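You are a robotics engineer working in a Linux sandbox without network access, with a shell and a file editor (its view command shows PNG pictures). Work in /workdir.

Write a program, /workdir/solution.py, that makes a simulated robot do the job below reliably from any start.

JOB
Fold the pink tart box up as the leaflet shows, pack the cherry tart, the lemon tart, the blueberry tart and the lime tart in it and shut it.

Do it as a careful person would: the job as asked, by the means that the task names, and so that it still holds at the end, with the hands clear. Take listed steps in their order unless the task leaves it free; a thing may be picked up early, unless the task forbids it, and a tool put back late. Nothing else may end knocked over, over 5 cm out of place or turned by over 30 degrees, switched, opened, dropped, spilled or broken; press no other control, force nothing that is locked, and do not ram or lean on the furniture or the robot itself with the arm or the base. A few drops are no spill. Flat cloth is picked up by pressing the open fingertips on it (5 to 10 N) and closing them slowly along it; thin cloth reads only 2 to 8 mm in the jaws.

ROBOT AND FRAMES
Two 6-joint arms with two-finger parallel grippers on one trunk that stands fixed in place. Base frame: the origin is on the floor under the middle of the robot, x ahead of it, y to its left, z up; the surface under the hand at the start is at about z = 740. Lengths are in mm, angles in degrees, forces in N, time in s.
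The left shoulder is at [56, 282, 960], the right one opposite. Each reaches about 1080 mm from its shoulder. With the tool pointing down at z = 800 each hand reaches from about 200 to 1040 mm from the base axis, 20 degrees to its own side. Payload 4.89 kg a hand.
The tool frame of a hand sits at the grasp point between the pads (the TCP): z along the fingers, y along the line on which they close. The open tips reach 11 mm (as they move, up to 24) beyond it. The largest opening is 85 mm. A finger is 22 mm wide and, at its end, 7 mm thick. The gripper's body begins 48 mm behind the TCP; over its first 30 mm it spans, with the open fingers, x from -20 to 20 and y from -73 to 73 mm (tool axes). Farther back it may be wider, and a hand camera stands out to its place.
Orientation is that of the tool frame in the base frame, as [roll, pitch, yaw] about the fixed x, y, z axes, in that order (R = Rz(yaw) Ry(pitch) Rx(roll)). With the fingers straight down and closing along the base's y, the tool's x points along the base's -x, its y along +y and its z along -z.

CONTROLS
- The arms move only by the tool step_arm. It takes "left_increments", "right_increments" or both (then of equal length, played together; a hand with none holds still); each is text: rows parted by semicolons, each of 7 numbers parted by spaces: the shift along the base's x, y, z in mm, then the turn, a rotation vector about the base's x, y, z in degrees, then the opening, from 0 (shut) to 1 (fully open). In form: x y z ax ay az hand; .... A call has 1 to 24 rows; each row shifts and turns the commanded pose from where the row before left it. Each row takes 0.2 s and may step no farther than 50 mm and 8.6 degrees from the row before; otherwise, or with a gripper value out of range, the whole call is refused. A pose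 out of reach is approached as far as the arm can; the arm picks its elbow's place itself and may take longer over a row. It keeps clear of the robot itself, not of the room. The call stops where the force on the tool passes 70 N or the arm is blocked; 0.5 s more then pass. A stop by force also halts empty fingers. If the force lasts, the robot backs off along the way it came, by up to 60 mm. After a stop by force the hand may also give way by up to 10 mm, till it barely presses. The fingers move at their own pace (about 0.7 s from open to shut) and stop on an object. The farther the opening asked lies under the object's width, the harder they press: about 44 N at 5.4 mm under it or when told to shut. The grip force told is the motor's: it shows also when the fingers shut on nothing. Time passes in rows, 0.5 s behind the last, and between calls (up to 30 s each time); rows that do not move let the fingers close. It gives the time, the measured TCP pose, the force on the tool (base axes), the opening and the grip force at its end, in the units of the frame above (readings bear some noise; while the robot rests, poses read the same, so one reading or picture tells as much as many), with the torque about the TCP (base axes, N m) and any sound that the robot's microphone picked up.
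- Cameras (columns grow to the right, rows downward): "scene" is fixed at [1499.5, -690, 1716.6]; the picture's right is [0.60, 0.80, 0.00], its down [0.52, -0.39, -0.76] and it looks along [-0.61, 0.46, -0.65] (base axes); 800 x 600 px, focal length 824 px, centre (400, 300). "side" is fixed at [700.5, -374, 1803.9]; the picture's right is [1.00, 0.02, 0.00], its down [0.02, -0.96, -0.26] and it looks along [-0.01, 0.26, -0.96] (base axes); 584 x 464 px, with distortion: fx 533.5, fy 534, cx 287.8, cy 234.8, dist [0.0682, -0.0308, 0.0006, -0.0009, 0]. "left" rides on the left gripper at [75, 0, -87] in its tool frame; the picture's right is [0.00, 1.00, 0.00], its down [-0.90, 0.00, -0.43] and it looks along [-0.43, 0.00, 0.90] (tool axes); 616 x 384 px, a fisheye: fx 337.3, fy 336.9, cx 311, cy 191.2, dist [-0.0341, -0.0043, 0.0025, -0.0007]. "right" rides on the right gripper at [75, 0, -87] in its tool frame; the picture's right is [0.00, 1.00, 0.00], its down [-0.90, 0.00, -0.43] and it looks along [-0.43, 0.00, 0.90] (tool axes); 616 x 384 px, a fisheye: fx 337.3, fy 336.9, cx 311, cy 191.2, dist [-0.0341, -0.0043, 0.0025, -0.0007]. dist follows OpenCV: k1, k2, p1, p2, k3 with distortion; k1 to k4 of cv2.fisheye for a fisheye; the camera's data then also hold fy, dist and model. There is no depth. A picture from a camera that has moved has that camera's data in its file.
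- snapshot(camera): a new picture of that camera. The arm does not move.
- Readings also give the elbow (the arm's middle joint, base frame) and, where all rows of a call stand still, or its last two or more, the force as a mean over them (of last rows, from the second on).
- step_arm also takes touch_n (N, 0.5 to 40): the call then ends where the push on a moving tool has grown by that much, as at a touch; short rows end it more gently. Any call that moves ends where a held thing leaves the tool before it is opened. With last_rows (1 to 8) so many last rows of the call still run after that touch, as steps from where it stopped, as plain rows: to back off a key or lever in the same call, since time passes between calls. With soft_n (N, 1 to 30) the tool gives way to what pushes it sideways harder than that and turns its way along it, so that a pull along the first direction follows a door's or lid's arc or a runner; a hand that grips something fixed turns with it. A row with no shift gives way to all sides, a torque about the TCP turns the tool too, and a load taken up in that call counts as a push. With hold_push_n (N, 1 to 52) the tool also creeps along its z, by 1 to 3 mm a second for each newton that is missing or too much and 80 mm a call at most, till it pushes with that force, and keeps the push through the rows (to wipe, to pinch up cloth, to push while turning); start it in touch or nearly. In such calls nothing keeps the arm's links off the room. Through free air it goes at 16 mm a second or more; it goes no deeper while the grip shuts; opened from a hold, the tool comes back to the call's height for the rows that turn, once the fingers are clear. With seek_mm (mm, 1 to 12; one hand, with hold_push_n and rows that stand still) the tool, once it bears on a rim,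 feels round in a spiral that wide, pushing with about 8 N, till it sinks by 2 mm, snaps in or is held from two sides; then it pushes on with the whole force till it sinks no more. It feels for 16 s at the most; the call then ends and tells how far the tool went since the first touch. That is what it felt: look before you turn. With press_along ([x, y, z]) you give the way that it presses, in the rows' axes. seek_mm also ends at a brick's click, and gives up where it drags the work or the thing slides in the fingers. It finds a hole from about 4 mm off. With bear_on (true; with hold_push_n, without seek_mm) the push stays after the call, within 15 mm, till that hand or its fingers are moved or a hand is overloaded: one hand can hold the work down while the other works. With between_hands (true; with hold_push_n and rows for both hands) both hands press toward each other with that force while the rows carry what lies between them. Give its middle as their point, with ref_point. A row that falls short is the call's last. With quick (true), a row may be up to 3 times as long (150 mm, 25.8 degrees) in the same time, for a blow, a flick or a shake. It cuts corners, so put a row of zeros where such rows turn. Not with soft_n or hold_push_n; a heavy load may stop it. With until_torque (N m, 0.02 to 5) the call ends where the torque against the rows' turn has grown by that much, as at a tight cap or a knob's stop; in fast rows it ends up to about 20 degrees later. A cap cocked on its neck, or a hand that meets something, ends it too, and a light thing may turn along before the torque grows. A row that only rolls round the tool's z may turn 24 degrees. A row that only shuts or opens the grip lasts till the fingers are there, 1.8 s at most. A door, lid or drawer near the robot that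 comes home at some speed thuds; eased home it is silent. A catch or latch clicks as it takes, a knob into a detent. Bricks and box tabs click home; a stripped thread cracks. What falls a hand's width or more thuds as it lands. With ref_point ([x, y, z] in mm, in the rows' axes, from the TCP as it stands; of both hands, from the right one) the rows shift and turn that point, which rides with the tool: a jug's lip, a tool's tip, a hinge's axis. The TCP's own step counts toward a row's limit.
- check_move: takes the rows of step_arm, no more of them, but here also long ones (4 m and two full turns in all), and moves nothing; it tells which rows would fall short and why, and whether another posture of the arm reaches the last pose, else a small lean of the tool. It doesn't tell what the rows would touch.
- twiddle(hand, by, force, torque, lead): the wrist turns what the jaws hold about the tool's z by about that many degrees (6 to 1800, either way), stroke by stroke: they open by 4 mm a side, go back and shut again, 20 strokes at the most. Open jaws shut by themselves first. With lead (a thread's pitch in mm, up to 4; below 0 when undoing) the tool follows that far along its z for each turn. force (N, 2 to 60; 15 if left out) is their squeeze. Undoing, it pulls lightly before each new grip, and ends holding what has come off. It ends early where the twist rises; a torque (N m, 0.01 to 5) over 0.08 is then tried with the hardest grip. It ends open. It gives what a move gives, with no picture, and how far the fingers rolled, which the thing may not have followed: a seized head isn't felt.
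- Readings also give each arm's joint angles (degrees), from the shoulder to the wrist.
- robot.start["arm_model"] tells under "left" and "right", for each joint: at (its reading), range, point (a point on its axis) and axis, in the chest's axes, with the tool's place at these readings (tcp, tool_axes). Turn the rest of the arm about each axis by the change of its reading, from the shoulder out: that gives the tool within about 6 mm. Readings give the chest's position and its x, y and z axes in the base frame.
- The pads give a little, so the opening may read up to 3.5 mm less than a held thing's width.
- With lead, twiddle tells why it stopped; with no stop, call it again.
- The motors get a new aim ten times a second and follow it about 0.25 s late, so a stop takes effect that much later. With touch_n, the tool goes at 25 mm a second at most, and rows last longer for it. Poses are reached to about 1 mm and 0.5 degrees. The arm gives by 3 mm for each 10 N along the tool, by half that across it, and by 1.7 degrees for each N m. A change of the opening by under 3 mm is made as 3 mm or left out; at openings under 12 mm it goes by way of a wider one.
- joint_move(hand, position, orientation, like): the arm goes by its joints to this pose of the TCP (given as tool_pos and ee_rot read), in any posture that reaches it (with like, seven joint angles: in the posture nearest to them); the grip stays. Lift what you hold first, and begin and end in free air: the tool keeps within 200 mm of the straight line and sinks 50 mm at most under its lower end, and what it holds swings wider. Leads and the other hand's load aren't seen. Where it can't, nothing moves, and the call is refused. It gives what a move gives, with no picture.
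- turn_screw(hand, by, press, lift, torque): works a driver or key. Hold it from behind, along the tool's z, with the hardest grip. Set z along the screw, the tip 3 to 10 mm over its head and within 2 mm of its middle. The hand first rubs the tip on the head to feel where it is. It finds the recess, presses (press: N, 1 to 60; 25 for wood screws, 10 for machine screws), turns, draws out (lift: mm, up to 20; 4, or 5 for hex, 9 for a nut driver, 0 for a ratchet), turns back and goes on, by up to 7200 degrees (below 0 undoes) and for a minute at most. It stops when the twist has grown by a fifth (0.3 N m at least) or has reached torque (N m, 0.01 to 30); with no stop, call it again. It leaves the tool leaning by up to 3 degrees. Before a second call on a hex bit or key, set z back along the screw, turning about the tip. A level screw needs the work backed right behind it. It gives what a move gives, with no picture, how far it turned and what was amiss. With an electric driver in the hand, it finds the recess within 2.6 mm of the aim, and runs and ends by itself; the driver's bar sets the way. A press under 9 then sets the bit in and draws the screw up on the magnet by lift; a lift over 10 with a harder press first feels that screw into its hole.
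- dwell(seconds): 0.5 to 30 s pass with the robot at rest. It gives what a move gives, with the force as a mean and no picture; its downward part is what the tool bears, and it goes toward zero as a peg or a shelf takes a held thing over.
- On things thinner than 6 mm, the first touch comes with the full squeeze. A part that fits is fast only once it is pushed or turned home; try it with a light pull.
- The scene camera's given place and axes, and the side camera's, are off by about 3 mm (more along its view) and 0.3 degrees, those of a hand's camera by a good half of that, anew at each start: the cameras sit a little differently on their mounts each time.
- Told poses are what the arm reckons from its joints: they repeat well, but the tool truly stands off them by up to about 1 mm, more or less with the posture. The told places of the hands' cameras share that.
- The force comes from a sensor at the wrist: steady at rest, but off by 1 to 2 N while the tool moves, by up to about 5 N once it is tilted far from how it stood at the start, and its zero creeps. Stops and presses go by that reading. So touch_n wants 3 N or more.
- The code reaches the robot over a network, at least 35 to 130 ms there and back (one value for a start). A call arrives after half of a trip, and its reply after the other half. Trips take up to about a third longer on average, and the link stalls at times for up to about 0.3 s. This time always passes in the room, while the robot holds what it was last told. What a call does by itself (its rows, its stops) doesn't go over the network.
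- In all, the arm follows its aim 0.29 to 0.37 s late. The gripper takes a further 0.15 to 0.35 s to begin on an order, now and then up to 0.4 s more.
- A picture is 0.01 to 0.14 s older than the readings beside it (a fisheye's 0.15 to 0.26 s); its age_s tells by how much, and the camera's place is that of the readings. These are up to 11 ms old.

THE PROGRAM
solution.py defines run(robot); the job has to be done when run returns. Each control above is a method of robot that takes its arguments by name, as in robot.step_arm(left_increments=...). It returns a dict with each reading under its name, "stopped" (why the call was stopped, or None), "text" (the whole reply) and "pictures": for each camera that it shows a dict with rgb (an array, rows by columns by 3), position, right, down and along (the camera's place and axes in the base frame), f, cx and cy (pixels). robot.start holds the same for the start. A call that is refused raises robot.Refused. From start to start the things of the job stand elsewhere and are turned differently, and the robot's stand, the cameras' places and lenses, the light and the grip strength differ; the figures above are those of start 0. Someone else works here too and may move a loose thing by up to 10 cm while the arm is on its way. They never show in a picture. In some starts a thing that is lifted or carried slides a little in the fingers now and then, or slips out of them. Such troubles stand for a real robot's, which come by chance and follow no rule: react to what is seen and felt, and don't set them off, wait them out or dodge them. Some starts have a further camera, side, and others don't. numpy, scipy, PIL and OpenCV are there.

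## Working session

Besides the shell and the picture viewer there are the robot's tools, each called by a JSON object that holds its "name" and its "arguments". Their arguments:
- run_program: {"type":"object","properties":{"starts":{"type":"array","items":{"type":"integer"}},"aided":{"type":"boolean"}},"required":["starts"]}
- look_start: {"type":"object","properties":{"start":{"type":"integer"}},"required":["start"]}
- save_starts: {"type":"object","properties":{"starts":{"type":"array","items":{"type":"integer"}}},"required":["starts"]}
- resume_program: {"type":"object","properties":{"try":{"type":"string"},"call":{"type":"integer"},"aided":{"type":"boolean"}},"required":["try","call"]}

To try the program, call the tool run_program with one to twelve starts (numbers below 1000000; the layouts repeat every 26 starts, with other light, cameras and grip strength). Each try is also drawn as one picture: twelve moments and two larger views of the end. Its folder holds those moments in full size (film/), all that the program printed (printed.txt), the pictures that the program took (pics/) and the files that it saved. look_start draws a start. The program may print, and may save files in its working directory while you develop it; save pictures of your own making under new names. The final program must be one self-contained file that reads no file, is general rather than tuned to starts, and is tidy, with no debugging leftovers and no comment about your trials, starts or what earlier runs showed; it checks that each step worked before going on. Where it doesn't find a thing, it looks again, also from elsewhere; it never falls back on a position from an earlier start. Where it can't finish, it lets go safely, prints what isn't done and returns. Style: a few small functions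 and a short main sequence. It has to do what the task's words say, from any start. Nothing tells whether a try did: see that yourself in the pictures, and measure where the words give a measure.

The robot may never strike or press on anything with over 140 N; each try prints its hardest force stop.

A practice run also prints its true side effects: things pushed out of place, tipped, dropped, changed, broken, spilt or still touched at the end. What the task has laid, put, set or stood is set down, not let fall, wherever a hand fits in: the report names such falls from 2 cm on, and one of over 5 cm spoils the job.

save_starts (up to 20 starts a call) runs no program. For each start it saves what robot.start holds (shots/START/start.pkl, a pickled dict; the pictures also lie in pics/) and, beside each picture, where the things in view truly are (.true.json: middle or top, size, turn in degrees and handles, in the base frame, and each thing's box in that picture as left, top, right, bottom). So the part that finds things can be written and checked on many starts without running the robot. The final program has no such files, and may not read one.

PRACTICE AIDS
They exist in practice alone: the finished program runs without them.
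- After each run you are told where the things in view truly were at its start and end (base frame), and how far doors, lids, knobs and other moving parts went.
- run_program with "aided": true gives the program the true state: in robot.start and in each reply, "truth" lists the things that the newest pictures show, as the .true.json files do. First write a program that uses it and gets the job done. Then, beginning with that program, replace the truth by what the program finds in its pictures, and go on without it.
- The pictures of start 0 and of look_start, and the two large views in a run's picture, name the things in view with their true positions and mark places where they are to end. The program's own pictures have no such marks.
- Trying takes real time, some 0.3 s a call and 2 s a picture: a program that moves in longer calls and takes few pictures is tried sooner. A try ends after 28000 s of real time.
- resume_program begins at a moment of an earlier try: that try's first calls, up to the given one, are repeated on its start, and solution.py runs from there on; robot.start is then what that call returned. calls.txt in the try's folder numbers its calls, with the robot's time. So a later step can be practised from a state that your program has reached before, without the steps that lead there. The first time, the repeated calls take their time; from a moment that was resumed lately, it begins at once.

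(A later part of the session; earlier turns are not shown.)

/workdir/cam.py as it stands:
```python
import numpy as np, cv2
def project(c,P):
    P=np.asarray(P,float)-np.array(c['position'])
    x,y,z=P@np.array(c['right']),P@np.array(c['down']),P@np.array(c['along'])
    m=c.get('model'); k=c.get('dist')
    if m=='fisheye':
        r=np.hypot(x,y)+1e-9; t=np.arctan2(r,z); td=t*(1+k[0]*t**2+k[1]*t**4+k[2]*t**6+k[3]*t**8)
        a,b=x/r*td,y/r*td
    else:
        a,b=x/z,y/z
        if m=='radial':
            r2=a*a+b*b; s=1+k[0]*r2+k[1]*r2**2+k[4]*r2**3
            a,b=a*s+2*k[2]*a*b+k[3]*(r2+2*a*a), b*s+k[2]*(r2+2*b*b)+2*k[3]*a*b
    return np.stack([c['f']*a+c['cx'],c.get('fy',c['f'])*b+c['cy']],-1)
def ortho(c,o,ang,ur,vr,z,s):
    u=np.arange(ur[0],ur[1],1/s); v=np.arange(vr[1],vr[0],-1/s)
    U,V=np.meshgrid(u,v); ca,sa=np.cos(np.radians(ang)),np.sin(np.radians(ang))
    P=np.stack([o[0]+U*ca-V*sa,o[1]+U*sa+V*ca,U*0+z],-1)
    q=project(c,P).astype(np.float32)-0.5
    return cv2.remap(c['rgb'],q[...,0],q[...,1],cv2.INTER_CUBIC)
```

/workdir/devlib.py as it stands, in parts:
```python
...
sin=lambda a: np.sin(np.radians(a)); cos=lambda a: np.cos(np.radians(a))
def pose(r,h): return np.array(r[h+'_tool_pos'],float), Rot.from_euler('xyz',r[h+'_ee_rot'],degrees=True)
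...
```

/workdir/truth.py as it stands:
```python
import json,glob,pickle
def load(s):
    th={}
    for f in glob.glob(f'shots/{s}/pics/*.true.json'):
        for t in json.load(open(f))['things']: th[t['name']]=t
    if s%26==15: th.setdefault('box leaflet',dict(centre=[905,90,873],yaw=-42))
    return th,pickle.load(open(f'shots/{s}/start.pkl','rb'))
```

{"name": "run_program", "arguments": {"starts": [13], "aided": true}}

```text
start 13: the program ran to its end; ended at 23 s after 9 calls; force stops 0; side effects: tart box front is still touched; tart box lid is still touched; picture: runs/044_start13/film.png
truly, at the start (base frame, mm): pink tart box middle [590.0, -87.0, 741.0], turned -91.0 degrees; cherry tart middle [318.0, -133.0, 750.0], turned -30.0 degrees; pink tart box inside top [592.0, -87.0, 743.0], turned -91.0 degrees; lemon tart middle [339.0, 32.0, 750.0], turned -57.0 degrees; blueberry tart middle [1019.0, -149.0, 750.0], turned -27.0 degrees; lime tart middle [1024.0, 45.0, 750.0], turned -154.0 degrees; box leaflet middle [700.0, 241.0, 873.0], turned -3.0 degrees; pink tart box left side middle [592.0, 20.0, 741.0], turned to -0.0 degrees (shut 90.0, open 0.0); pink tart box left back ear middle [704.0, 18.0, 741.0], turned to 0.0 degrees (shut 90.0, open 0.0); pink tart box left front ear middle [480.0, 22.0, 741.0], turned to -0.0 degrees (shut 90.0, open 0.0); pink tart box right side middle [588.0, -194.0, 741.0], turned to -0.0 degrees (shut 90.0, open 0.0); pink tart box right front ear middle [476.0, -192.0, 741.0], turned to -0.0 degrees (shut 90.0, open 0.0); pink tart box right back ear middle [700.0, -196.0, 741.0], turned to 0.0 degrees (shut 90.0, open 0.0); pink tart box front wall middle [478.0, -85.0, 741.0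], turned to -0.0 degrees (shut 90.0, open 0.0); pink tart box left lid wing middle [815.0, 5.0, 741.0], turned to 0.0 degrees (shut 90.0, open 0.0); pink tart box back wall middle [702.0, -89.0, 741.0], turned to -0.0 degrees (shut 90.0, open 0.0)
truly, at the end (base frame, mm): pink tart box middle [573.0, -123.0, 741.0], turned -98.0 degrees; cherry tart middle [318.0, -133.0, 750.0], turned -30.0 degrees; pink tart box inside top [575.0, -123.0, 743.0], turned -98.0 degrees; lemon tart middle [339.0, 32.0, 750.0], turned -57.0 degrees; blueberry tart middle [1019.0, -149.0, 750.0], turned -27.0 degrees; lime tart middle [1024.0, 45.0, 750.0], turned -154.0 degrees; pink tart box lid middle [790.0, -155.0, 741.0], turned to 0.0 degrees (shut 90.0, open 0.0); pink tart box front wall middle [462.0, -107.0, 741.0], turned to -0.0 degrees (shut 90.0, open 0.0); pink tart box wall top middle [434.0, -102.0, 742.0], turned to 0.4 degrees (shut 90.0, open 0.0); pink tart box inner wall middle [406.0, -98.0, 742.0], turned to -0.0 degrees (shut 90.0, open 0.0); pink tart box right front ear middle [446.0, -212.0, 742.0], turned to 0.1 degrees (shut 90.0, open 0.0); pink tart box left lid wing middle [808.0, -60.0, 742.0], turned to 0.1 degrees (shut 90.0, open 0.0); pink tart box back wall middle [684.0, -140.0, 741.0], turned to -0.0 degrees (shut 90.0, open 0.0); pink tart box right lid wing middle [779.0, -251.0, 742.0], turned to 0.1 degrees (shut 90.0, open 0.0); pink tart box lid flap middle [891.0, -170.0, 742.0], turned to 0.0 degrees (shut 90.0, open 0.0); pink tart box left back ear middle [700.0, -34.0, 742.0], turned to 0.0 degrees (shut 90.0, open 0.0)
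truly, parts that move: pink tart box left side turns from 90 (shut) to 0 (open) degrees: -0 at the start, -0 to -0 on the way, 0 at the end; pink tart box left back ear turns from 90 (shut) to 0 (open) degrees: 0 at the start, 0 to 0 on the way, 0 at the end; pink tart box left front ear turns from 90 (shut) to 0 (open) degrees: -0 at the start, -0 to -0 on the way, 0 at the end; pink tart box right side turns from 90 (shut) to 0 (open) degrees: -0 at the start, -0 to -0 on the way, -0 at the end; pink tart box right front ear turns from 90 (shut) to 0 (open) degrees: -0 at the start, -0 to 0.1 on the way, 0.1 at the end; pink tart box right back ear turns from 90 (shut) to 0 (open) degrees: 0 at the start, 0 to 0 on the way, 0 at the end; pink tart box front wall turns from 90 (shut) to 0 (open) degrees: -0 at the start, -0 to -0 on the way, -0 at the end; pink tart box left lid wing turns from 90 (shut) to 0 (open) degrees: 0 at the start, 0 to 0.1 on the way, 0.1 at the end
```

```bash
cd /workdir && ./L
```

```text
/workdir/runs/044_start13
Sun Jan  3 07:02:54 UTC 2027
3 press l[-110.5 -0.2 1.9] w0/12 F[-1 1 5] r[219.1 -0.0 2.7] w0/11 F[-2 -2 7] | 0 0 2 -91 0 
4 turn2 l[-99.5 60.4 1.9] w0/11 F[-1 -2 6] r[211.1 -51.2 2.5] w0/10 F[0 3 6] | 3 7 2 -103 0 
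5 turn2 l[-110.4 0.5 2.0] w0/11 F[1 3 5] r[219.9 -1.1 2.4] w0/11 F[-1 -4 7] | 4 3 2 -96 0 
6 press l[-110.4 0.5 1.8] w0/11 F[-1 4 12] r[219.9 -1.1 2.3] w0/11 F[-3 -3 13] | 4 3 1 -96 0 
7 turn2 l[-99.8 58.5 2.0] w0/11 F[-1 -5 11] r[211.4 -48.8 2.6] w0/11 F[1 5 11] | 8 16 2 -108 0 
8 turn2 l[-109.9 1.0 1.7] w0/11 F[1 7 12] r[219.9 -1.7 2.7] w0/12 F[-4 -7 13] | 8 5 2 -99 0 
9 shift2 l[-139.2 -49.6 1.8] w0/11 F[3 5 12] r[190.5 -48.1 2.4] w0/11 F[-0 3 12] | -16 -36 1 -98 0 
```

```bash
cd /workdir
cat > t.py <<'E'
import numpy as np
from truth import load
for s in range(26):
    th,st=load(s); b=th['pink tart box']; l=th['box leaflet']
    f=lambda n:'%4d %4d'%tuple(th[n+' tart']['centre'][:2]) if n+' tart' in th else '   ?    ?'
    r=lambda n:'(%4d %4d)'%tuple(np.hypot(th[n+' tart']['centre'][0]-60,th[n+' tart']['centre'][1]-y) for y in(420,-420)) if n+' tart' in th else ''
    print('%2d box %d %4d %4d |'%(s,*b['centre'][:2],(b['yaw']+270)%360-180),f('cherry'),',',f('lemon'),'|',f('blueberry'),r('blueberry'),f('lime'),r('lime'),'| leaf %d %d %d'%(*l['centre'][:2],l['yaw']),'side' in st['pictures'],np.round(st['chest position']), round(np.degrees(st['chest axes'][0][1]),1))
E
python t.py
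```

```text
 0 box 637    1  -15 |  314 -185 ,  431 -176 | 1084  146 (1060 1170)  950  133 ( 935 1047) | leaf 665 276 -2 True [ -0.   0. 960.] -0.0
 1 box 567   -3   -7 |  314  158 ,  271  -53 |  968  156 ( 945 1075) 1049 -115 (1124 1034) | leaf 695 262 -4 True [  0.  -0. 960.] -0.0
 2 box 592   70  -17 |  319  -51 ,  338  148 | 1049   67 (1050 1102)  955  -98 (1034  951) | leaf 717 309 -5 True [ -0.  -0. 960.] -0.0
 3 box 662 -115    0 |  282 -240 ,  390   33 | 1029   -3 (1057 1054)  858 -297 (1072  807) | leaf 693 159 7 True [ -0.   0. 960.] 0.0
 4 box 664 -200  -61 |  475   -4 ,  608  134 |  907 -572 (1304  860) 1055 -454 (1324  995) | leaf 927 -12 -52 True [ -0.  -0. 960.] 0.0
 5 box 701  146   22 |  384   10 ,  301  205 |  994  -18 (1031 1016) 1085  153 (1059 1174) | leaf 605 405 2 True [ -0.   0. 960.] -0.0
 6 box 586  -33  -27 |  281  -49 ,  292   71 | 1065 -126 (1143 1047)  859   52 ( 879  928) | leaf 771 243 2 True [ -0.   0. 960.] -0.0
 7 box 533  -99  -24 |  297 -127 ,  257   47 |  951   54 ( 963 1009)  956 -110 (1041  948) | leaf 731 272 -3 True [  0.   0. 960.] -0.0
 8 box 625    3    6 |  357  -78 ,  302   70 |  930 -156 (1043  909) 1037  -68 (1092 1038) | leaf 598 262 -3 True [ -0.  -0. 960.] 0.0
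 9 box 734  -64  170 |  329 -234 ,  322  -42 |  988  -97 (1062  982)  962  112 ( 953 1047) | leaf 603 204 -8 True [ -0.   0. 960.] -0.0
10 box 571   -4   -5 |  335 -106 ,  403  190 |  987 -104 (1064  979)  931   94 ( 930 1011) | leaf 695 244 2 True [ -0.   0. 960.] -0.0
11 box 572 -110  -20 |  345 -201 ,  332   23 |  962  -86 (1034  961) 1008   73 (1009 1068) | leaf 687 200 7 True [ -0.   0. 960.] -0.0
12 box 592 -145   -2 |  254  -73 ,  301 -208 | 1047 -236 (1185 1004)  952   84 ( 953 1024) | leaf 547 144 10 True [ -0.   0. 960.] 0.0
13 box 590  -87   -1 |  318 -133 ,  339   32 | 1019 -149 (1115  996) 1024   45 (1034 1070) | leaf 700 241 -3 True [ -0.  -0. 960.] -0.0
14 box 621 -379  -29 |  425 -181 ,  465  -91 |  844 -709 (1374  835) 1046 -553 (1385  994) | leaf 797 -64 -40 True [ -0.  -0. 960.] 0.0
15 box 680  -91  -38 |  487   77 ,  621  244 |  921 -463 (1233  862) 1071 -441 (1327 1011) | leaf 905 90 -42 True [ -0.  -0. 960.] 0.0
16 box 542   23   -2 |  274 -183 ,  259   40 | 1059  -69 (1112 1058)  948 -146 (1053  929) | leaf 752 242 -5 True [  0.   0. 960.] -0.0
17 box 648 -108  -23 |  361 -126 ,  355  141 |  897   72 ( 906  970)  990   63 ( 996 1047) | leaf 704 239 3 True [  0.  -0. 960.] 0.0
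18 box 552  -30  -32 |  317  -94 ,  351  139 |  999 -181 (1114  968)  954  142 ( 936 1055) | leaf 659 272 0 True [ -0.  -0. 960.] -0.0
19 box 539  -69  -14 |  360 -238 ,  251 -189 |  958  -54 (1015  969)  925 -161 (1042  902) | leaf 664 219 2 True [  0.  -0. 960.] 0.0
20 box 600  -69    3 |  274  -63 ,  286   41 | 1062 -113 (1134 1047) 1041   41 (1051 1083) | leaf 554 231 -6 True [ -0.   0. 960.] 0.0
21 box 614  -87   -6 |  359 -105 ,  407   86 |  878   65 ( 891  950) 1018   72 (1019 1076) | leaf 691 239 -7 True [ -0.   0. 960.] -0.0
22 box 652 -120 -155 |  264 -224 ,  366   91 |  929 -236 (1088  888) 1058 -125 (1137 1040) | leaf 692 170 2 True [ -0.  -0. 960.] 0.0
23 box 632  -36    7 |  339  -24 ,  390  102 | 1038 -113 (1113 1025) 1039   38 (1050 1080) | leaf 613 294 -4 True [  0.   0. 960.] -0.0
24 box 603   -8   -4 |  382 -125 ,  298   87 |  996 -191 (1117  963) 1028  -11 (1059 1050) | leaf 733 275 -1 True [ -0.   0. 960.] -0.0
25 box 629  -74    0 |  255 -212 ,  335 -135 | 1014 -170 (1121  986) 1034   74 (1033 1092) | leaf 726 170 -2 True [ -0.  -0. 960.] 0.0
```

```bash
cd /workdir && cat > t.py <<'E'
import numpy as np,cv2
from truth import load
rows=[]
for s in (5,6,16):
    th,st=load(s); p=st['pictures']
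    rows.append(np.hstack([cv2.resize(p[c]['rgb'],(int(p[c]['rgb'].shape[1]*340/p[c]['rgb'].shape[0]),340),interpolation=cv2.INTER_AREA) for c in('scene','side','left')]))
w=min(r.shape[1] for r in rows)
cv2.imwrite('v.png',np.vstack([r[:,:w] for r in rows])[...,::-1])
for s in range(26):
    p=load(s)[1]['pictures']; print(s,[np.round(p[c]['position']).astype(int).tolist() for c in('scene','side')],end='; ')
E
python t.py
```

```text
0 [[1500, -690, 1717], [700, -374, 1804]]; 1 [[1315, -314, 1541], [630, -291, 1827]]; 2 [[1153, -540, 1537], [670, -209, 1823]]; 3 [[1382, -785, 1792], [788, -354, 1819]]; 4 [[788, -904, 1601], [426, -368, 1802]]; 5 [[29, -131, 1556], [839, -160, 1820]]; 6 [[1372, -326, 1461], [760, -202, 1828]]; 7 [[1120, -397, 1588], [508, -250, 1799]]; 8 [[1346, -500, 1367], [630, -347, 1788]]; 9 [[1434, -710, 1800], [464, -368, 1827]]; 10 [[1278, -522, 1904], [587, -300, 1788]]; 11 [[1215, -563, 1492], [511, -413, 1758]]; 12 [[1360, -542, 1909], [684, -383, 1813]]; 13 [[1329, -328, 1457], [440, -252, 1755]]; 14 [[772, -997, 1600], [465, -482, 1796]]; 15 [[-33, 59, 1970], [660, -399, 1874]]; 16 [[1184, -546, 1574], [420, -314, 1807]]; 17 [[1192, -553, 1522], [514, -363, 1783]]; 18 [[1365, -242, 1432], [777, -338, 1758]]; 19 [[1299, -505, 1393], [786, -335, 1795]]; 20 [[1229, -525, 1525], [395, -300, 1793]]; 21 [[1358, -718, 1614], [557, -269, 1717]]; 22 [[1298, -358, 1564], [1024, -281, 2144]]; 23 [[1439, -661, 1652], [707, -226, 1766]]; 24 [[1230, -242, 1596], [617, -262, 1795]]; 25 [[1417, -416, 1435], [676, -78, 1882]]; 
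```

View /workdir/v.png

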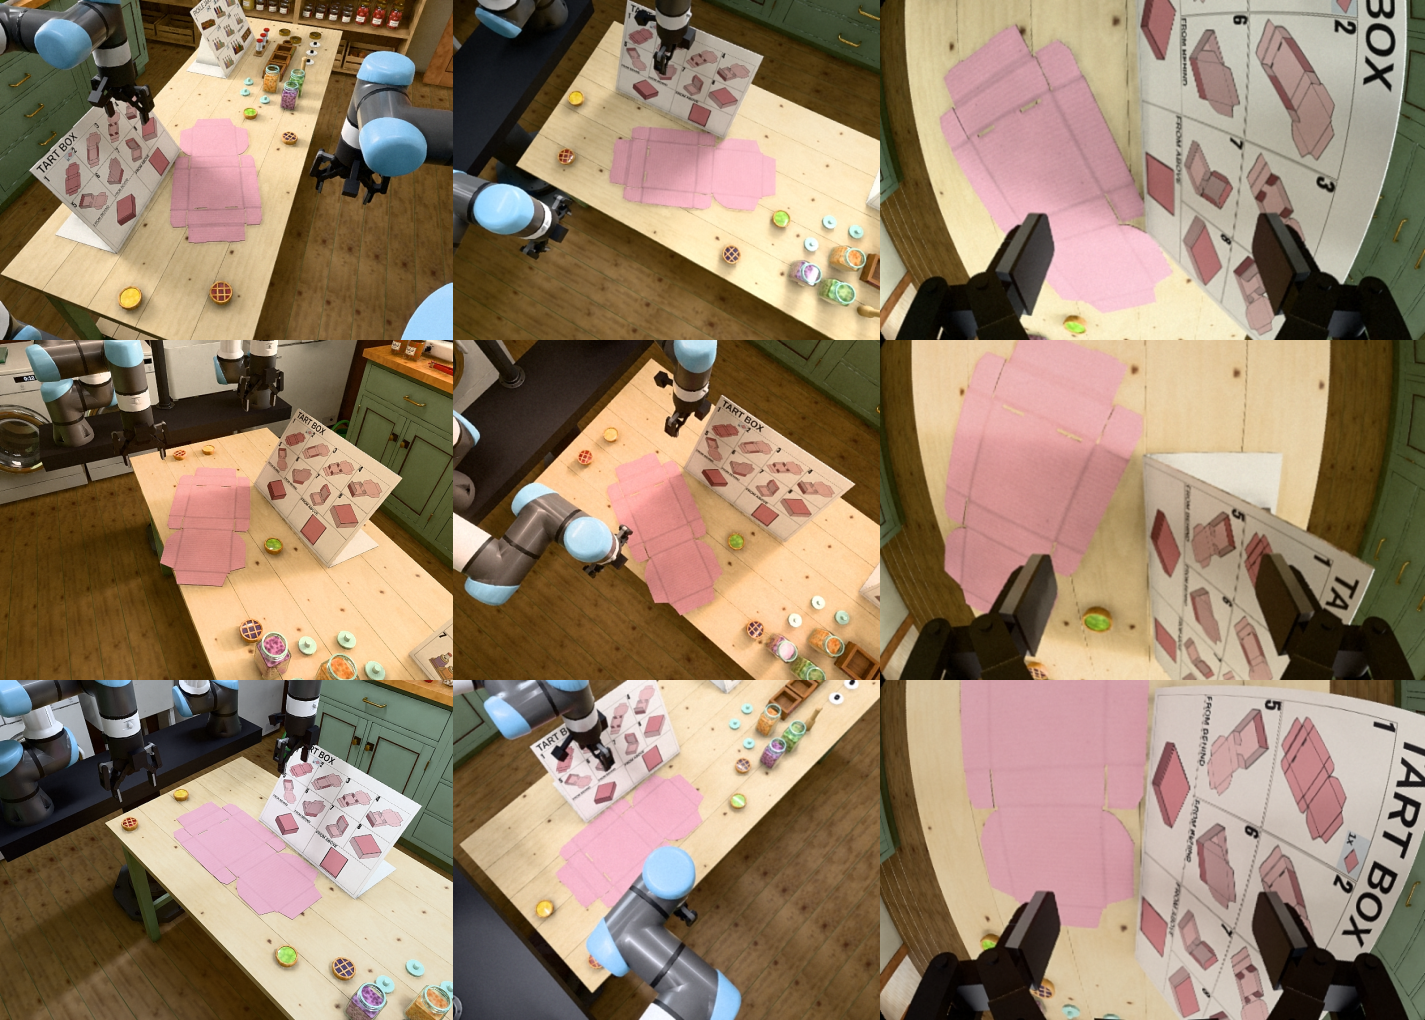

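```bash
cd /workdir && cat > t.py <<'E'
import numpy as np,cv2
from truth import load
from cam import *
def samp(c,P):
    q=project(c,P).astype(np.float32)-0.5
    return cv2.remap(c['rgb'],q[...,0],q[...,1],cv2.INTER_LINEAR).astype(float)
acc=[]
for s in range(26):
    th,st=load(s); b=th['pink tart box']; out=[]
    for cam in('scene','side','left','right'):
        c=st['pictures'][cam]
        im=ortho(c,b['centre'],b['yaw']+90,(-230,380),(-150,150),743,0.5).astype(float)
        m=(im[...,0]+im[...,2]-2*im[...,1])/(im.sum(-1)+30)
        i=np.zeros(m.shape,bool); i[45:105,25:280]=1; o=np.zeros(m.shape,bool); o[30:120,:12]=1; o[30:120,294:]=1
        br=im.max(-1)>130
        f=lambda k,p:'%3d'%(100*np.percentile(m[k&br],p)) if (k&br).sum()>150 else '  -'
        out.append(f(o,10)+f(o,90)+'|'+f(i,10)+f(i,90))
    print('%2d'%s,'   '.join(out))
    if s!=15:
        l=th['box leaflet']; a=np.radians(l['yaw']); e=np.array([np.cos(a),np.sin(a),0]); n=np.array([-e[1],e[0],0]); o=np.array([*l['centre'][:2],740])-96.5*n
        up=(151*n+[0,0,265])/305
        X,T=np.meshgrid(np.arange(-240,240),np.arange(335,-30,-1))
        acc.append(samp(st['pictures']['scene'],o+X[...,None]*e+T[...,None]*up))
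print(l)
cv2.imwrite('v.png',cv2.resize(np.median(acc,0),None,fx=1.5,fy=1.5)[...,::-1]); np.save('leaf.npy',np.median(acc,0))
E
python t.py
```

```text
 0  -3 -2|  8  9    -7 -5|  4  5    -6 -4|  6  8    -3 -2|  8  9
 1  -4 -2| 10 12    -6 -5|  9 11    -3 -2| 10 12    -4 -2| 11 14
 2  -5 -3|  8 10    -3 -2| 11 12    -3 -2|  9 10    -2 -1| 10 11
 3  -3 -2| 10 11    -3 -2| 10 11    -3 -2| 10 11     -  -| 10 12
 4  -3 -2| 11 12    -3 -1| -5 12    -3  0| 10 12    -1  0| 12 13
 5  -3 -2| 10 12    -3 -2| 10 12    -5 -3|  8 10    -4 -3|  8 11
 6  -2  0| 10 13    -1  0| 10 14    -4 -2|  9 12    -5 -3|  6 13
 7  -3 -2| 10 12    -4 -1| 10 11    -4 -3| 10 11    -4 -3| 10 11
 8  -3 -2|  9 12    -3 -2| 11 12    -5 -4|  7 10    -3 -2| 10 11
 9  -4 -3| 10 11    -4 -3| 10 11    -3 -2| 11 11    -3 -2| 11 12
10  -3 -2|  9 11    -3 -2| 11 12    -3 -2|  9 11    -2 -1| 10 11
11  -4 -3|  8 10    -3 -2| 11 12    -2 -1| 10 11    -3 -2|  9 10
12  -3 -2|  9 11    -4 -3| 10 12    -7 -4|  6 10    -6 -4|  4  9
13  -4 -1| 10 11    -4 -3| 10 11    -5 -4| 10 11    -6 -6|  8 11
14  -3 -1| 11 12    -2 -2| 12 13    -2 -1|  8 10    -2 -1| 10 12
15  -6 -4|  8  9    -4 -2| 10 11    -2 -1|  8 10    -4 -3|  9 10
16  -3 -2| 10 11    -2 -1| 11 12    -3 -2| 10 11    -1 -1| 11 12
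17  -2 -1|  9 11    -1  0| 12 13    -2  0| 10 12     0  0| 10 12
18  -3 -1| 11 12    -3 -2| 12 13    -3 -2| 11 12    -3 -1| 12 13
19  -3 -2|  9 11    -2 -1| 10 12    -3 -1| 10 11    -3 -1|  9 11
20  -3 -2| 10 11    -6 -4|  7  9    -3 -2| 10 11    -3 -3|  9 10
21  -1  0| 10 12    -2 -1| 11 13    -3 -2|  8 10    -1 -1|  9 11
22  -2 -1| 11 12    -3 -1| 10 12    -3 -2| 10 12    -4 -3|  9 11
23  -1 -1| 10 12    -2 -1| 12 13    -2 -1|  9 11    -2 -1| 10 11
24  -4 -3| 10 11    -4 -3| 11 12    -4 -3| 10 11    -5 -4|  9 11
25  -5 -3|  8 12    -2 -1| 11 12    -2 -1| 11 12    -2 -2| 10 11
{'name': 'box leaflet', 'centre': [726.0, 170.0, 873.0], 'size': [420.0, 193.0, 265.0], 'yaw': -2.0, 'tilt': 0, 'foot_top_z': [740.0, 1005.0], 'box': [226, 48, 482, 394]}[ WARN:0@1.204] global loadsave.cpp:1063 imwrite_ Unsupported depth image for selected encoder is fallbacked to CV_8U.
```

View /workdir/v.png

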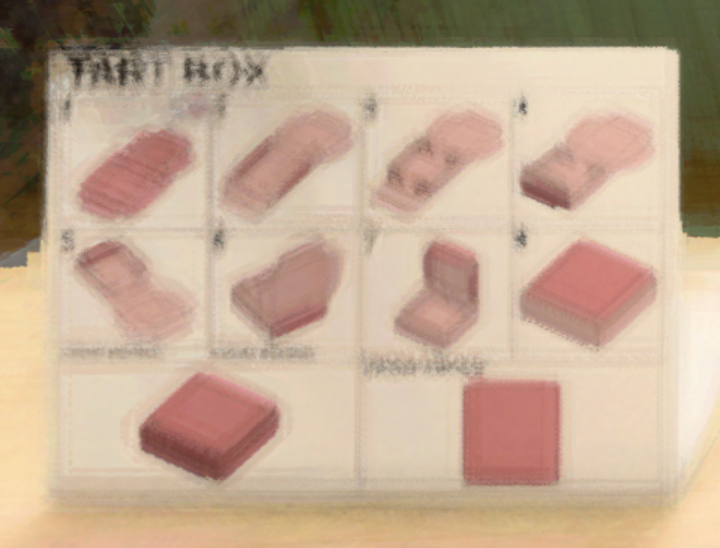

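```bash
cd /workdir && mkdir -p src && cat > src/a_geometry.py <<'E'
"""Fold the pink tart box, pack the four tarts in it and shut it.

A thing's pose is (x, y, heading). Its own frame has u along the heading, v to the left and z up
from the table. The box's frame lies in the middle of its floor, with u toward the lid.
"""
import itertools

import cv2
import numpy as np
from scipy.spatial.transform import Rotation

TABLE_Z = 740.0
LEFT, RIGHT = 1, -1
HAND = {LEFT: "left", RIGHT: "right"}
WORLD = np.zeros(3)


class Failed(Exception):
    """A step could not be done."""


# ---------------------------------------------------------------- geometry

def vec(*values):
    return np.array(values, float)


def sin(degrees):
    return np.sin(np.radians(degrees))


def cos(degrees):
    return np.cos(np.radians(degrees))


def norm(vectors):
    return np.linalg.norm(vectors, axis=-1)


def wrap(degrees):
    return (degrees + 180) % 360 - 180


def grid(*axes):
    return np.array(list(itertools.product(*axes)), float)


def to_world(pose, points):
    """Points of a thing's frame in the world's. Poses and points broadcast."""
    (x, y, heading), (u, v, z) = (np.moveaxis(np.asarray(a, float), -1, 0) for a in (pose, points))
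    c, s = cos(heading), sin(heading)
    return np.stack(np.broadcast_arrays(x + c * u - s * v, y + s * u + c * v, z), -1)


def to_local(pose, points):
    return to_world(pose * vec(0, 0, -1), points - pose * vec(1, 1, 0))


def outline(corners, z=0.0, spacing=14):
    """Points along a convex polygon's edges, and the same points moved 1 mm outward."""
    corners, rows = np.array(corners, float), []
    for a, b in zip(corners, np.roll(corners, -1, 0)):
        count = max(1, round(norm(b - a) / spacing))
        out = vec(b[1] - a[1], a[0] - b[0]) / norm(b - a)
        out *= np.sign(out @ (a - corners.mean(0)))
        rows += [[[*p, z], [*p + out, z]] for p in a + np.outer(np.arange(count) + 0.5, b - a) / count]
    return np.array(rows)


def ring(radius, centre=(0, 0), count=12):
    angles = np.arange(count) * 360 / count
    return np.c_[cos(angles), sin(angles)] * radius + centre


# ---------------------------------------------------------------- the things

CARD, WALL, LID = 3.0, 50.8, 162.5
SIDE_V, EAR_U, FRONT_U, BACK_U, WING_V = 81.3, 83.3, -86.8, 87.0, 76.7
FLAP_U = BACK_U + WALL + LID


def strip(u0, half0, u1, half1):
    return [(u0, -half0), (u1, -half1), (u1, half1), (u0, half0)]


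# name: (parent, a point of the crease, the way from the crease to the free edge, corners)
PANELS = {
    "front": (None, (FRONT_U, 0), (-1, 0), strip(FRONT_U, 83, -140, 83)),
    "inner wall": ("front", (-140, 0), (-1, 0), strip(-140, 78, -194, 78)),
    "back": (None, (BACK_U, 0), (1, 0), strip(BACK_U, 83, BACK_U + WALL, 83)),
    "lid": ("back", (BACK_U + WALL, 0), (1, 0), strip(BACK_U + WALL, 78, FLAP_U, 78)),
    "flap": ("lid", (FLAP_U, 0), (1, 0), strip(FLAP_U, 72, 345, 61)),
}
for _side, _name in HAND.items():
    PANELS[f"{_name} side"] = (None, (0, _side * SIDE_V), (0, _side), vec(1, _side) * [
        (-EAR_U, SIDE_V), (EAR_U, SIDE_V), (EAR_U, 133), (-EAR_U, 133)])
    PANELS[f"{_name} wing"] = ("lid", (225, _side * WING_V), (0, _side), vec(1, _side) * [
        (144, 78), (155, 98), (190, 121), (279, 121), (295, 78)])
    for _end, _where in ((-1, "front"), (1, "back")):
        PANELS[f"{_name} {_where} ear"] = (f"{_name} side", (_end * EAR_U, 0), (_end, 0), vec(_end, _side) * [
            (EAR_U, 85), (142, 85), (142, 122), (122, 132), (EAR_U, 132)])


def panel_edges(name, folds):
    """A panel's outline in the box's frame, with the creases bent by the angles in folds."""
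    edges = outline(PANELS[name][3], CARD).reshape(-1, 3)
    while name:
        parent, (u, v), (du, dv), _ = PANELS[name]
        crease = vec(u, v, CARD / 2)
        edges = crease + Rotation.from_rotvec(vec(dv, -du, 0) * folds.get(name, 0), degrees=True).apply(edges - crease)
        name = parent
    return edges.reshape(-1, 2, 3)


def box_edges(folds):
    return np.concatenate([panel_edges(name, folds) for name in PANELS])


# The leaflet's frame lies in the middle of its foot. The board leans toward +v.
BOARD_HALF, BOARD_LENGTH, BOARD_UP = 210, 305, vec(0, 0.495, 0.869)
DRAWINGS = [ring(29, (u, up), 8) for u in (-150, -50, 50, 151) for up in (140, 225)] + [
    [(69, 12), (133, 12), (133, 82), (69, 82)], [(-146, 45), (-94, 14), (-54, 52), (-105, 87)]]
LEAFLET_EDGES = np.concatenate([outline(d) for d in DRAWINGS])[..., :2] @ [(1, 0, 0), BOARD_UP]

# The table's frame lies in its near right corner.
TABLE_EDGES = np.array([e for e in outline([(0, 0), (900, 0), (900, 500), (0, 500)], spacing=25) if min(e[0, :2]) == 0])

TART_RADIUS = 27.5
E
cat > src/b_vision.py <<'E'


# ---------------------------------------------------------------- seeing

class View:
    """A picture, with its colours taken relative to the table's."""

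    def __init__(self, picture):
        self.camera = picture
        rgb = cv2.GaussianBlur(picture["rgb"].astype(np.float32), (0, 0), 0.8)
        r, g, b = cv2.split(rgb)
        magenta = (r + b - 2 * g) / (r + g + b + 30)
        lit = r > 0.7 * np.percentile(r, 97)
        wood = lit & (magenta < np.percentile(magenta[lit], 8) + 0.015)
        self.colour = rgb / np.median(rgb[wood], axis=0)
        bright = np.clip((self.colour[..., 0] - 0.58) * 8, -1, 1)
        visible = np.clip((self.colour[..., 0] - 0.2) * 8, 0, 1)
        pink = np.clip((magenta - np.median(magenta[wood]) - 0.065) * 25, -1, 1)
        self.layers = {"pink": pink * visible, "bright": bright, "colour": self.colour}

    def project(self, points):
        c = self.camera
        rays = (points + vec(0, 0, TABLE_Z) - c["position"]) @ np.transpose([c["right"], c["down"], c["along"]])
        x, y, z = np.moveaxis(rays, -1, 0)
        x, y, k = x / np.maximum(z, 1), y / np.maximum(z, 1), c.get("dist")
        r2 = x * x + y * y + 1e-12
        if c.get("model") == "fisheye":
            angle = np.arctan(np.sqrt(r2))
            scale = angle * np.polyval([*k[::-1], 1], angle ** 2) / np.sqrt(r2)
            x, y = x * scale, y * scale
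        elif k is not None:
            scale = np.polyval([k[4], k[1], k[0], 1], np.minimum(r2, 1))
            x, y = x * scale, y * scale
        return c["f"] * x + c["cx"] - 0.5, c.get("fy", c["f"]) * y + c["cy"] - 0.5

    def sample(self, layer, points):
        """A layer's values at a table (rows by columns) of world points; 0 outside the picture."""
        return cv2.remap(self.layers[layer], *np.float32(self.project(points)), cv2.INTER_LINEAR)


def contrast(views, layer, edges, poses, reach):
    """For each pose, how clearly the layer is set inside the edges and clear outside them."""
    step = (edges[:, 1] - edges[:, 0]) * reach
    inside, outside = (to_world(poses[:, None], edges[:, 0] + k * step) for k in (-1, 1))
    return np.mean([np.minimum(v.sample(layer, inside), -v.sample(layer, outside)).clip(0) for v in views], (0, 2))


def fit(views, layer, edges, poses, step):
    """Narrow a grid of poses, step mm apart, down to the one that fits best; gives it and its score."""
    around = grid(*[(-1, 0, 1)] * 3) * vec(1, 1, 0.25)
    while True:
        scores = contrast(views, layer, edges, poses, max(step, 2.5))
        if step < 0.4:
            return poses[scores.argmax()], scores.max()
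        step /= 2
        best = poses[np.argsort(-scores)[:40 if step > 2 else 4]]
        poses = np.unique((best[:, None] + around * step).reshape(-1, 3), axis=0)


def poses_around(pose, span_u, span_v, span_heading, step):
    offsets = grid(*(np.arange(-(s // k), s // k + 1) * k for s, k in ((span_u, step), (span_v, step), (span_heading, step / 4))))
    return to_world(pose, offsets) + vec(0, 0, pose[2])
E
cat > tv.py <<'E'
import time,pickle,sys
exec(open('src/a_geometry.py').read()+open('src/b_vision.py').read())
from truth import load
out={}
for s in range(26):
    th,st=load(s); V=[View(st['pictures'][c]) for c in('scene','left','right')]; t0=time.time()
    tb,ts=fit(V,'bright',TABLE_EDGES,poses_around(vec(300,-200,0),260,400,64,24),24)
    b,bs=fit(V,'pink',box_edges({})[::2],poses_around(to_world(tb,[430,230,tb[2]]),260,230,180,32),32)
    l,ls=fit(V,'pink',LEAFLET_EDGES,poses_around(to_world(tb,[450,400,tb[2]]),320,130,24,16),16)
    B=th['pink tart box']; L=th['box leaflet']; Lp=to_world([*L['centre'][:2],L['yaw']],[0,-96.5,L['yaw']])
    e=b-[*B['centre'][:2],B['yaw']+90]; e[2]=wrap(e[2])
    print(s,tb.round(),'%.2f'%ts,e.round(1),'%.2f'%bs,(l-Lp).round(),'%.2f'%ls,to_local(tb,l).round()[:2],'%.1fs'%(time.time()-t0))
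    out[s]=tb,b,l,{n:vec(*th[n+' tart']['centre'][:2],0) for n in('cherry','lemon','blueberry','lime')}
pickle.dump(out,open('layouts.pkl','wb'))
E
python tv.py
```

```text
0 [ 234. -240.    0.] 0.44 [-1.   2.8  0.2] 0.11 [-13.   1.   1.] 0.09 [415. 420.] 1.5s
1 [ 199. -239.   -0.] 0.36 [ 0.7  0.5 -0.3] 0.16 [ 1. -2. -1.] 0.08 [490. 404.] 1.3s
2 [ 246. -191.   -0.] 0.32 [ 0.6  1.5 -0.3] 0.14 [-0. -4. -2.] 0.07 [461. 400.] 1.4s
3 [ 190. -341.   -0.] 0.23 [-3.9 -0.9 -0.2] 0.11 [-6.  6.  1.] 0.07 [507. 412.] 1.3s
4 [255. -36. -44.] 0.20 [-2.8 -1.5  0.2] 0.15 [-5. -1.  0.] 0.10 [449. 387.] 1.4s
5 [248. -94.  -0.] 0.31 [-2.6 -4.4  0. ] 0.14 [-0. -1. -2.] 0.09 [359. 403.] 1.4s
6 [ 206. -244.    0.] 0.22 [-0.6  0.2 -0.3] 0.12 [ 1. -2.  1.] 0.10 [571. 388.] 1.4s
7 [ 195. -242.    0.] 0.12 [-2.2  5.2 -0.3] 0.10 [-4.  3.  3.] 0.07 [526. 421.] 1.3s
8 [ 216. -240.    0.] 0.28 [-0.8  2.2  0.3] 0.09 [-0. -1. -1.] 0.09 [378. 404.] 1.3s
9 [ 215. -299.    0.] 0.31 [ 1.5 -3.2 -0.7] 0.11 [ 2. -3. -1.] 0.07 [379. 402.] 1.4s
10 [ 212. -238.   -0.] 0.32 [-0.5 -1.3  0.5] 0.10 [10. -1.  1.] 0.06 [495. 387.] 1.4s
11 [ 201. -285.   -0.] 0.33 [ 1.7  3.  -0.2] 0.14 [ 4. -2. -1.] 0.09 [499. 391.] 1.4s
12 [ 209. -345.    0.] 0.34 [-1.4  1.6  0. ] 0.12 [ 1. -3. -1.] 0.08 [357. 390.] 1.4s
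13 [ 183. -241.    0.] 0.33 [-1.   0.3  0. ] 0.14 [-12.  -1.   1.] 0.10 [501. 384.] 1.4s
14 [ 190. -181.  -45.] 0.27 [2.  0.8 0.6] 0.12 [ 1. -1. -0.] 0.08 [357. 415.] 1.3s
15 [322.  35. -45.] 0.28 [-2.5 -6.   0.1] 0.11 [ 71. -51.  -3.] 0.05 [464. 370.] 1.4s
16 [ 205. -240.    0.] 0.45 [-0.2  0.   0. ] 0.15 [ 3.  3. -1.] 0.10 [542. 389.] 1.3s
17 [ 214. -242.   -0.] 0.24 [ 2.5 -2.6  0.3] 0.12 [7. 1. 1.] 0.12 [502. 387.] 1.3s
18 [ 208. -238.    0.] 0.22 [0.7 2.3 0.5] 0.14 [ 2.  0. -1.] 0.09 [454. 412.] 1.4s
19 [ 204. -292.   -0.] 0.31 [ 3.8 -0.1 -0.5] 0.10 [ 2. -3. -2.] 0.09 [464. 413.] 1.4s
20 [ 196. -230.   -0.] 0.22 [ 0.4 -0.4  0.6] 0.12 [4. 1. 3.] 0.07 [350. 367.] 1.4s
21 [ 256. -244.    0.] 0.18 [ 1.2 -3.4  0.4] 0.10 [ 1. -3.  1.] 0.08 [426. 382.] 1.4s
22 [ 197. -342.    0.] 0.46 [-2.1 -1.9 -0.4] 0.14 [ 2. -1. -1.] 0.09 [500. 414.] 1.4s
23 [ 253. -195.    0.] 0.44 [ 1.4 -3.6  0. ] 0.15 [-1. -3.  1.] 0.10 [354. 389.] 1.3s
24 [ 204. -235.   -0.] 0.36 [2.5 2.  0.7] 0.15 [6. 1. 2.] 0.09 [531. 417.] 1.5s
25 [ 210. -293.    0.] 0.30 [ 2.5  0.9 -0.4] 0.11 [9. 1. 2.] 0.04 [521. 367.] 1.3s
```

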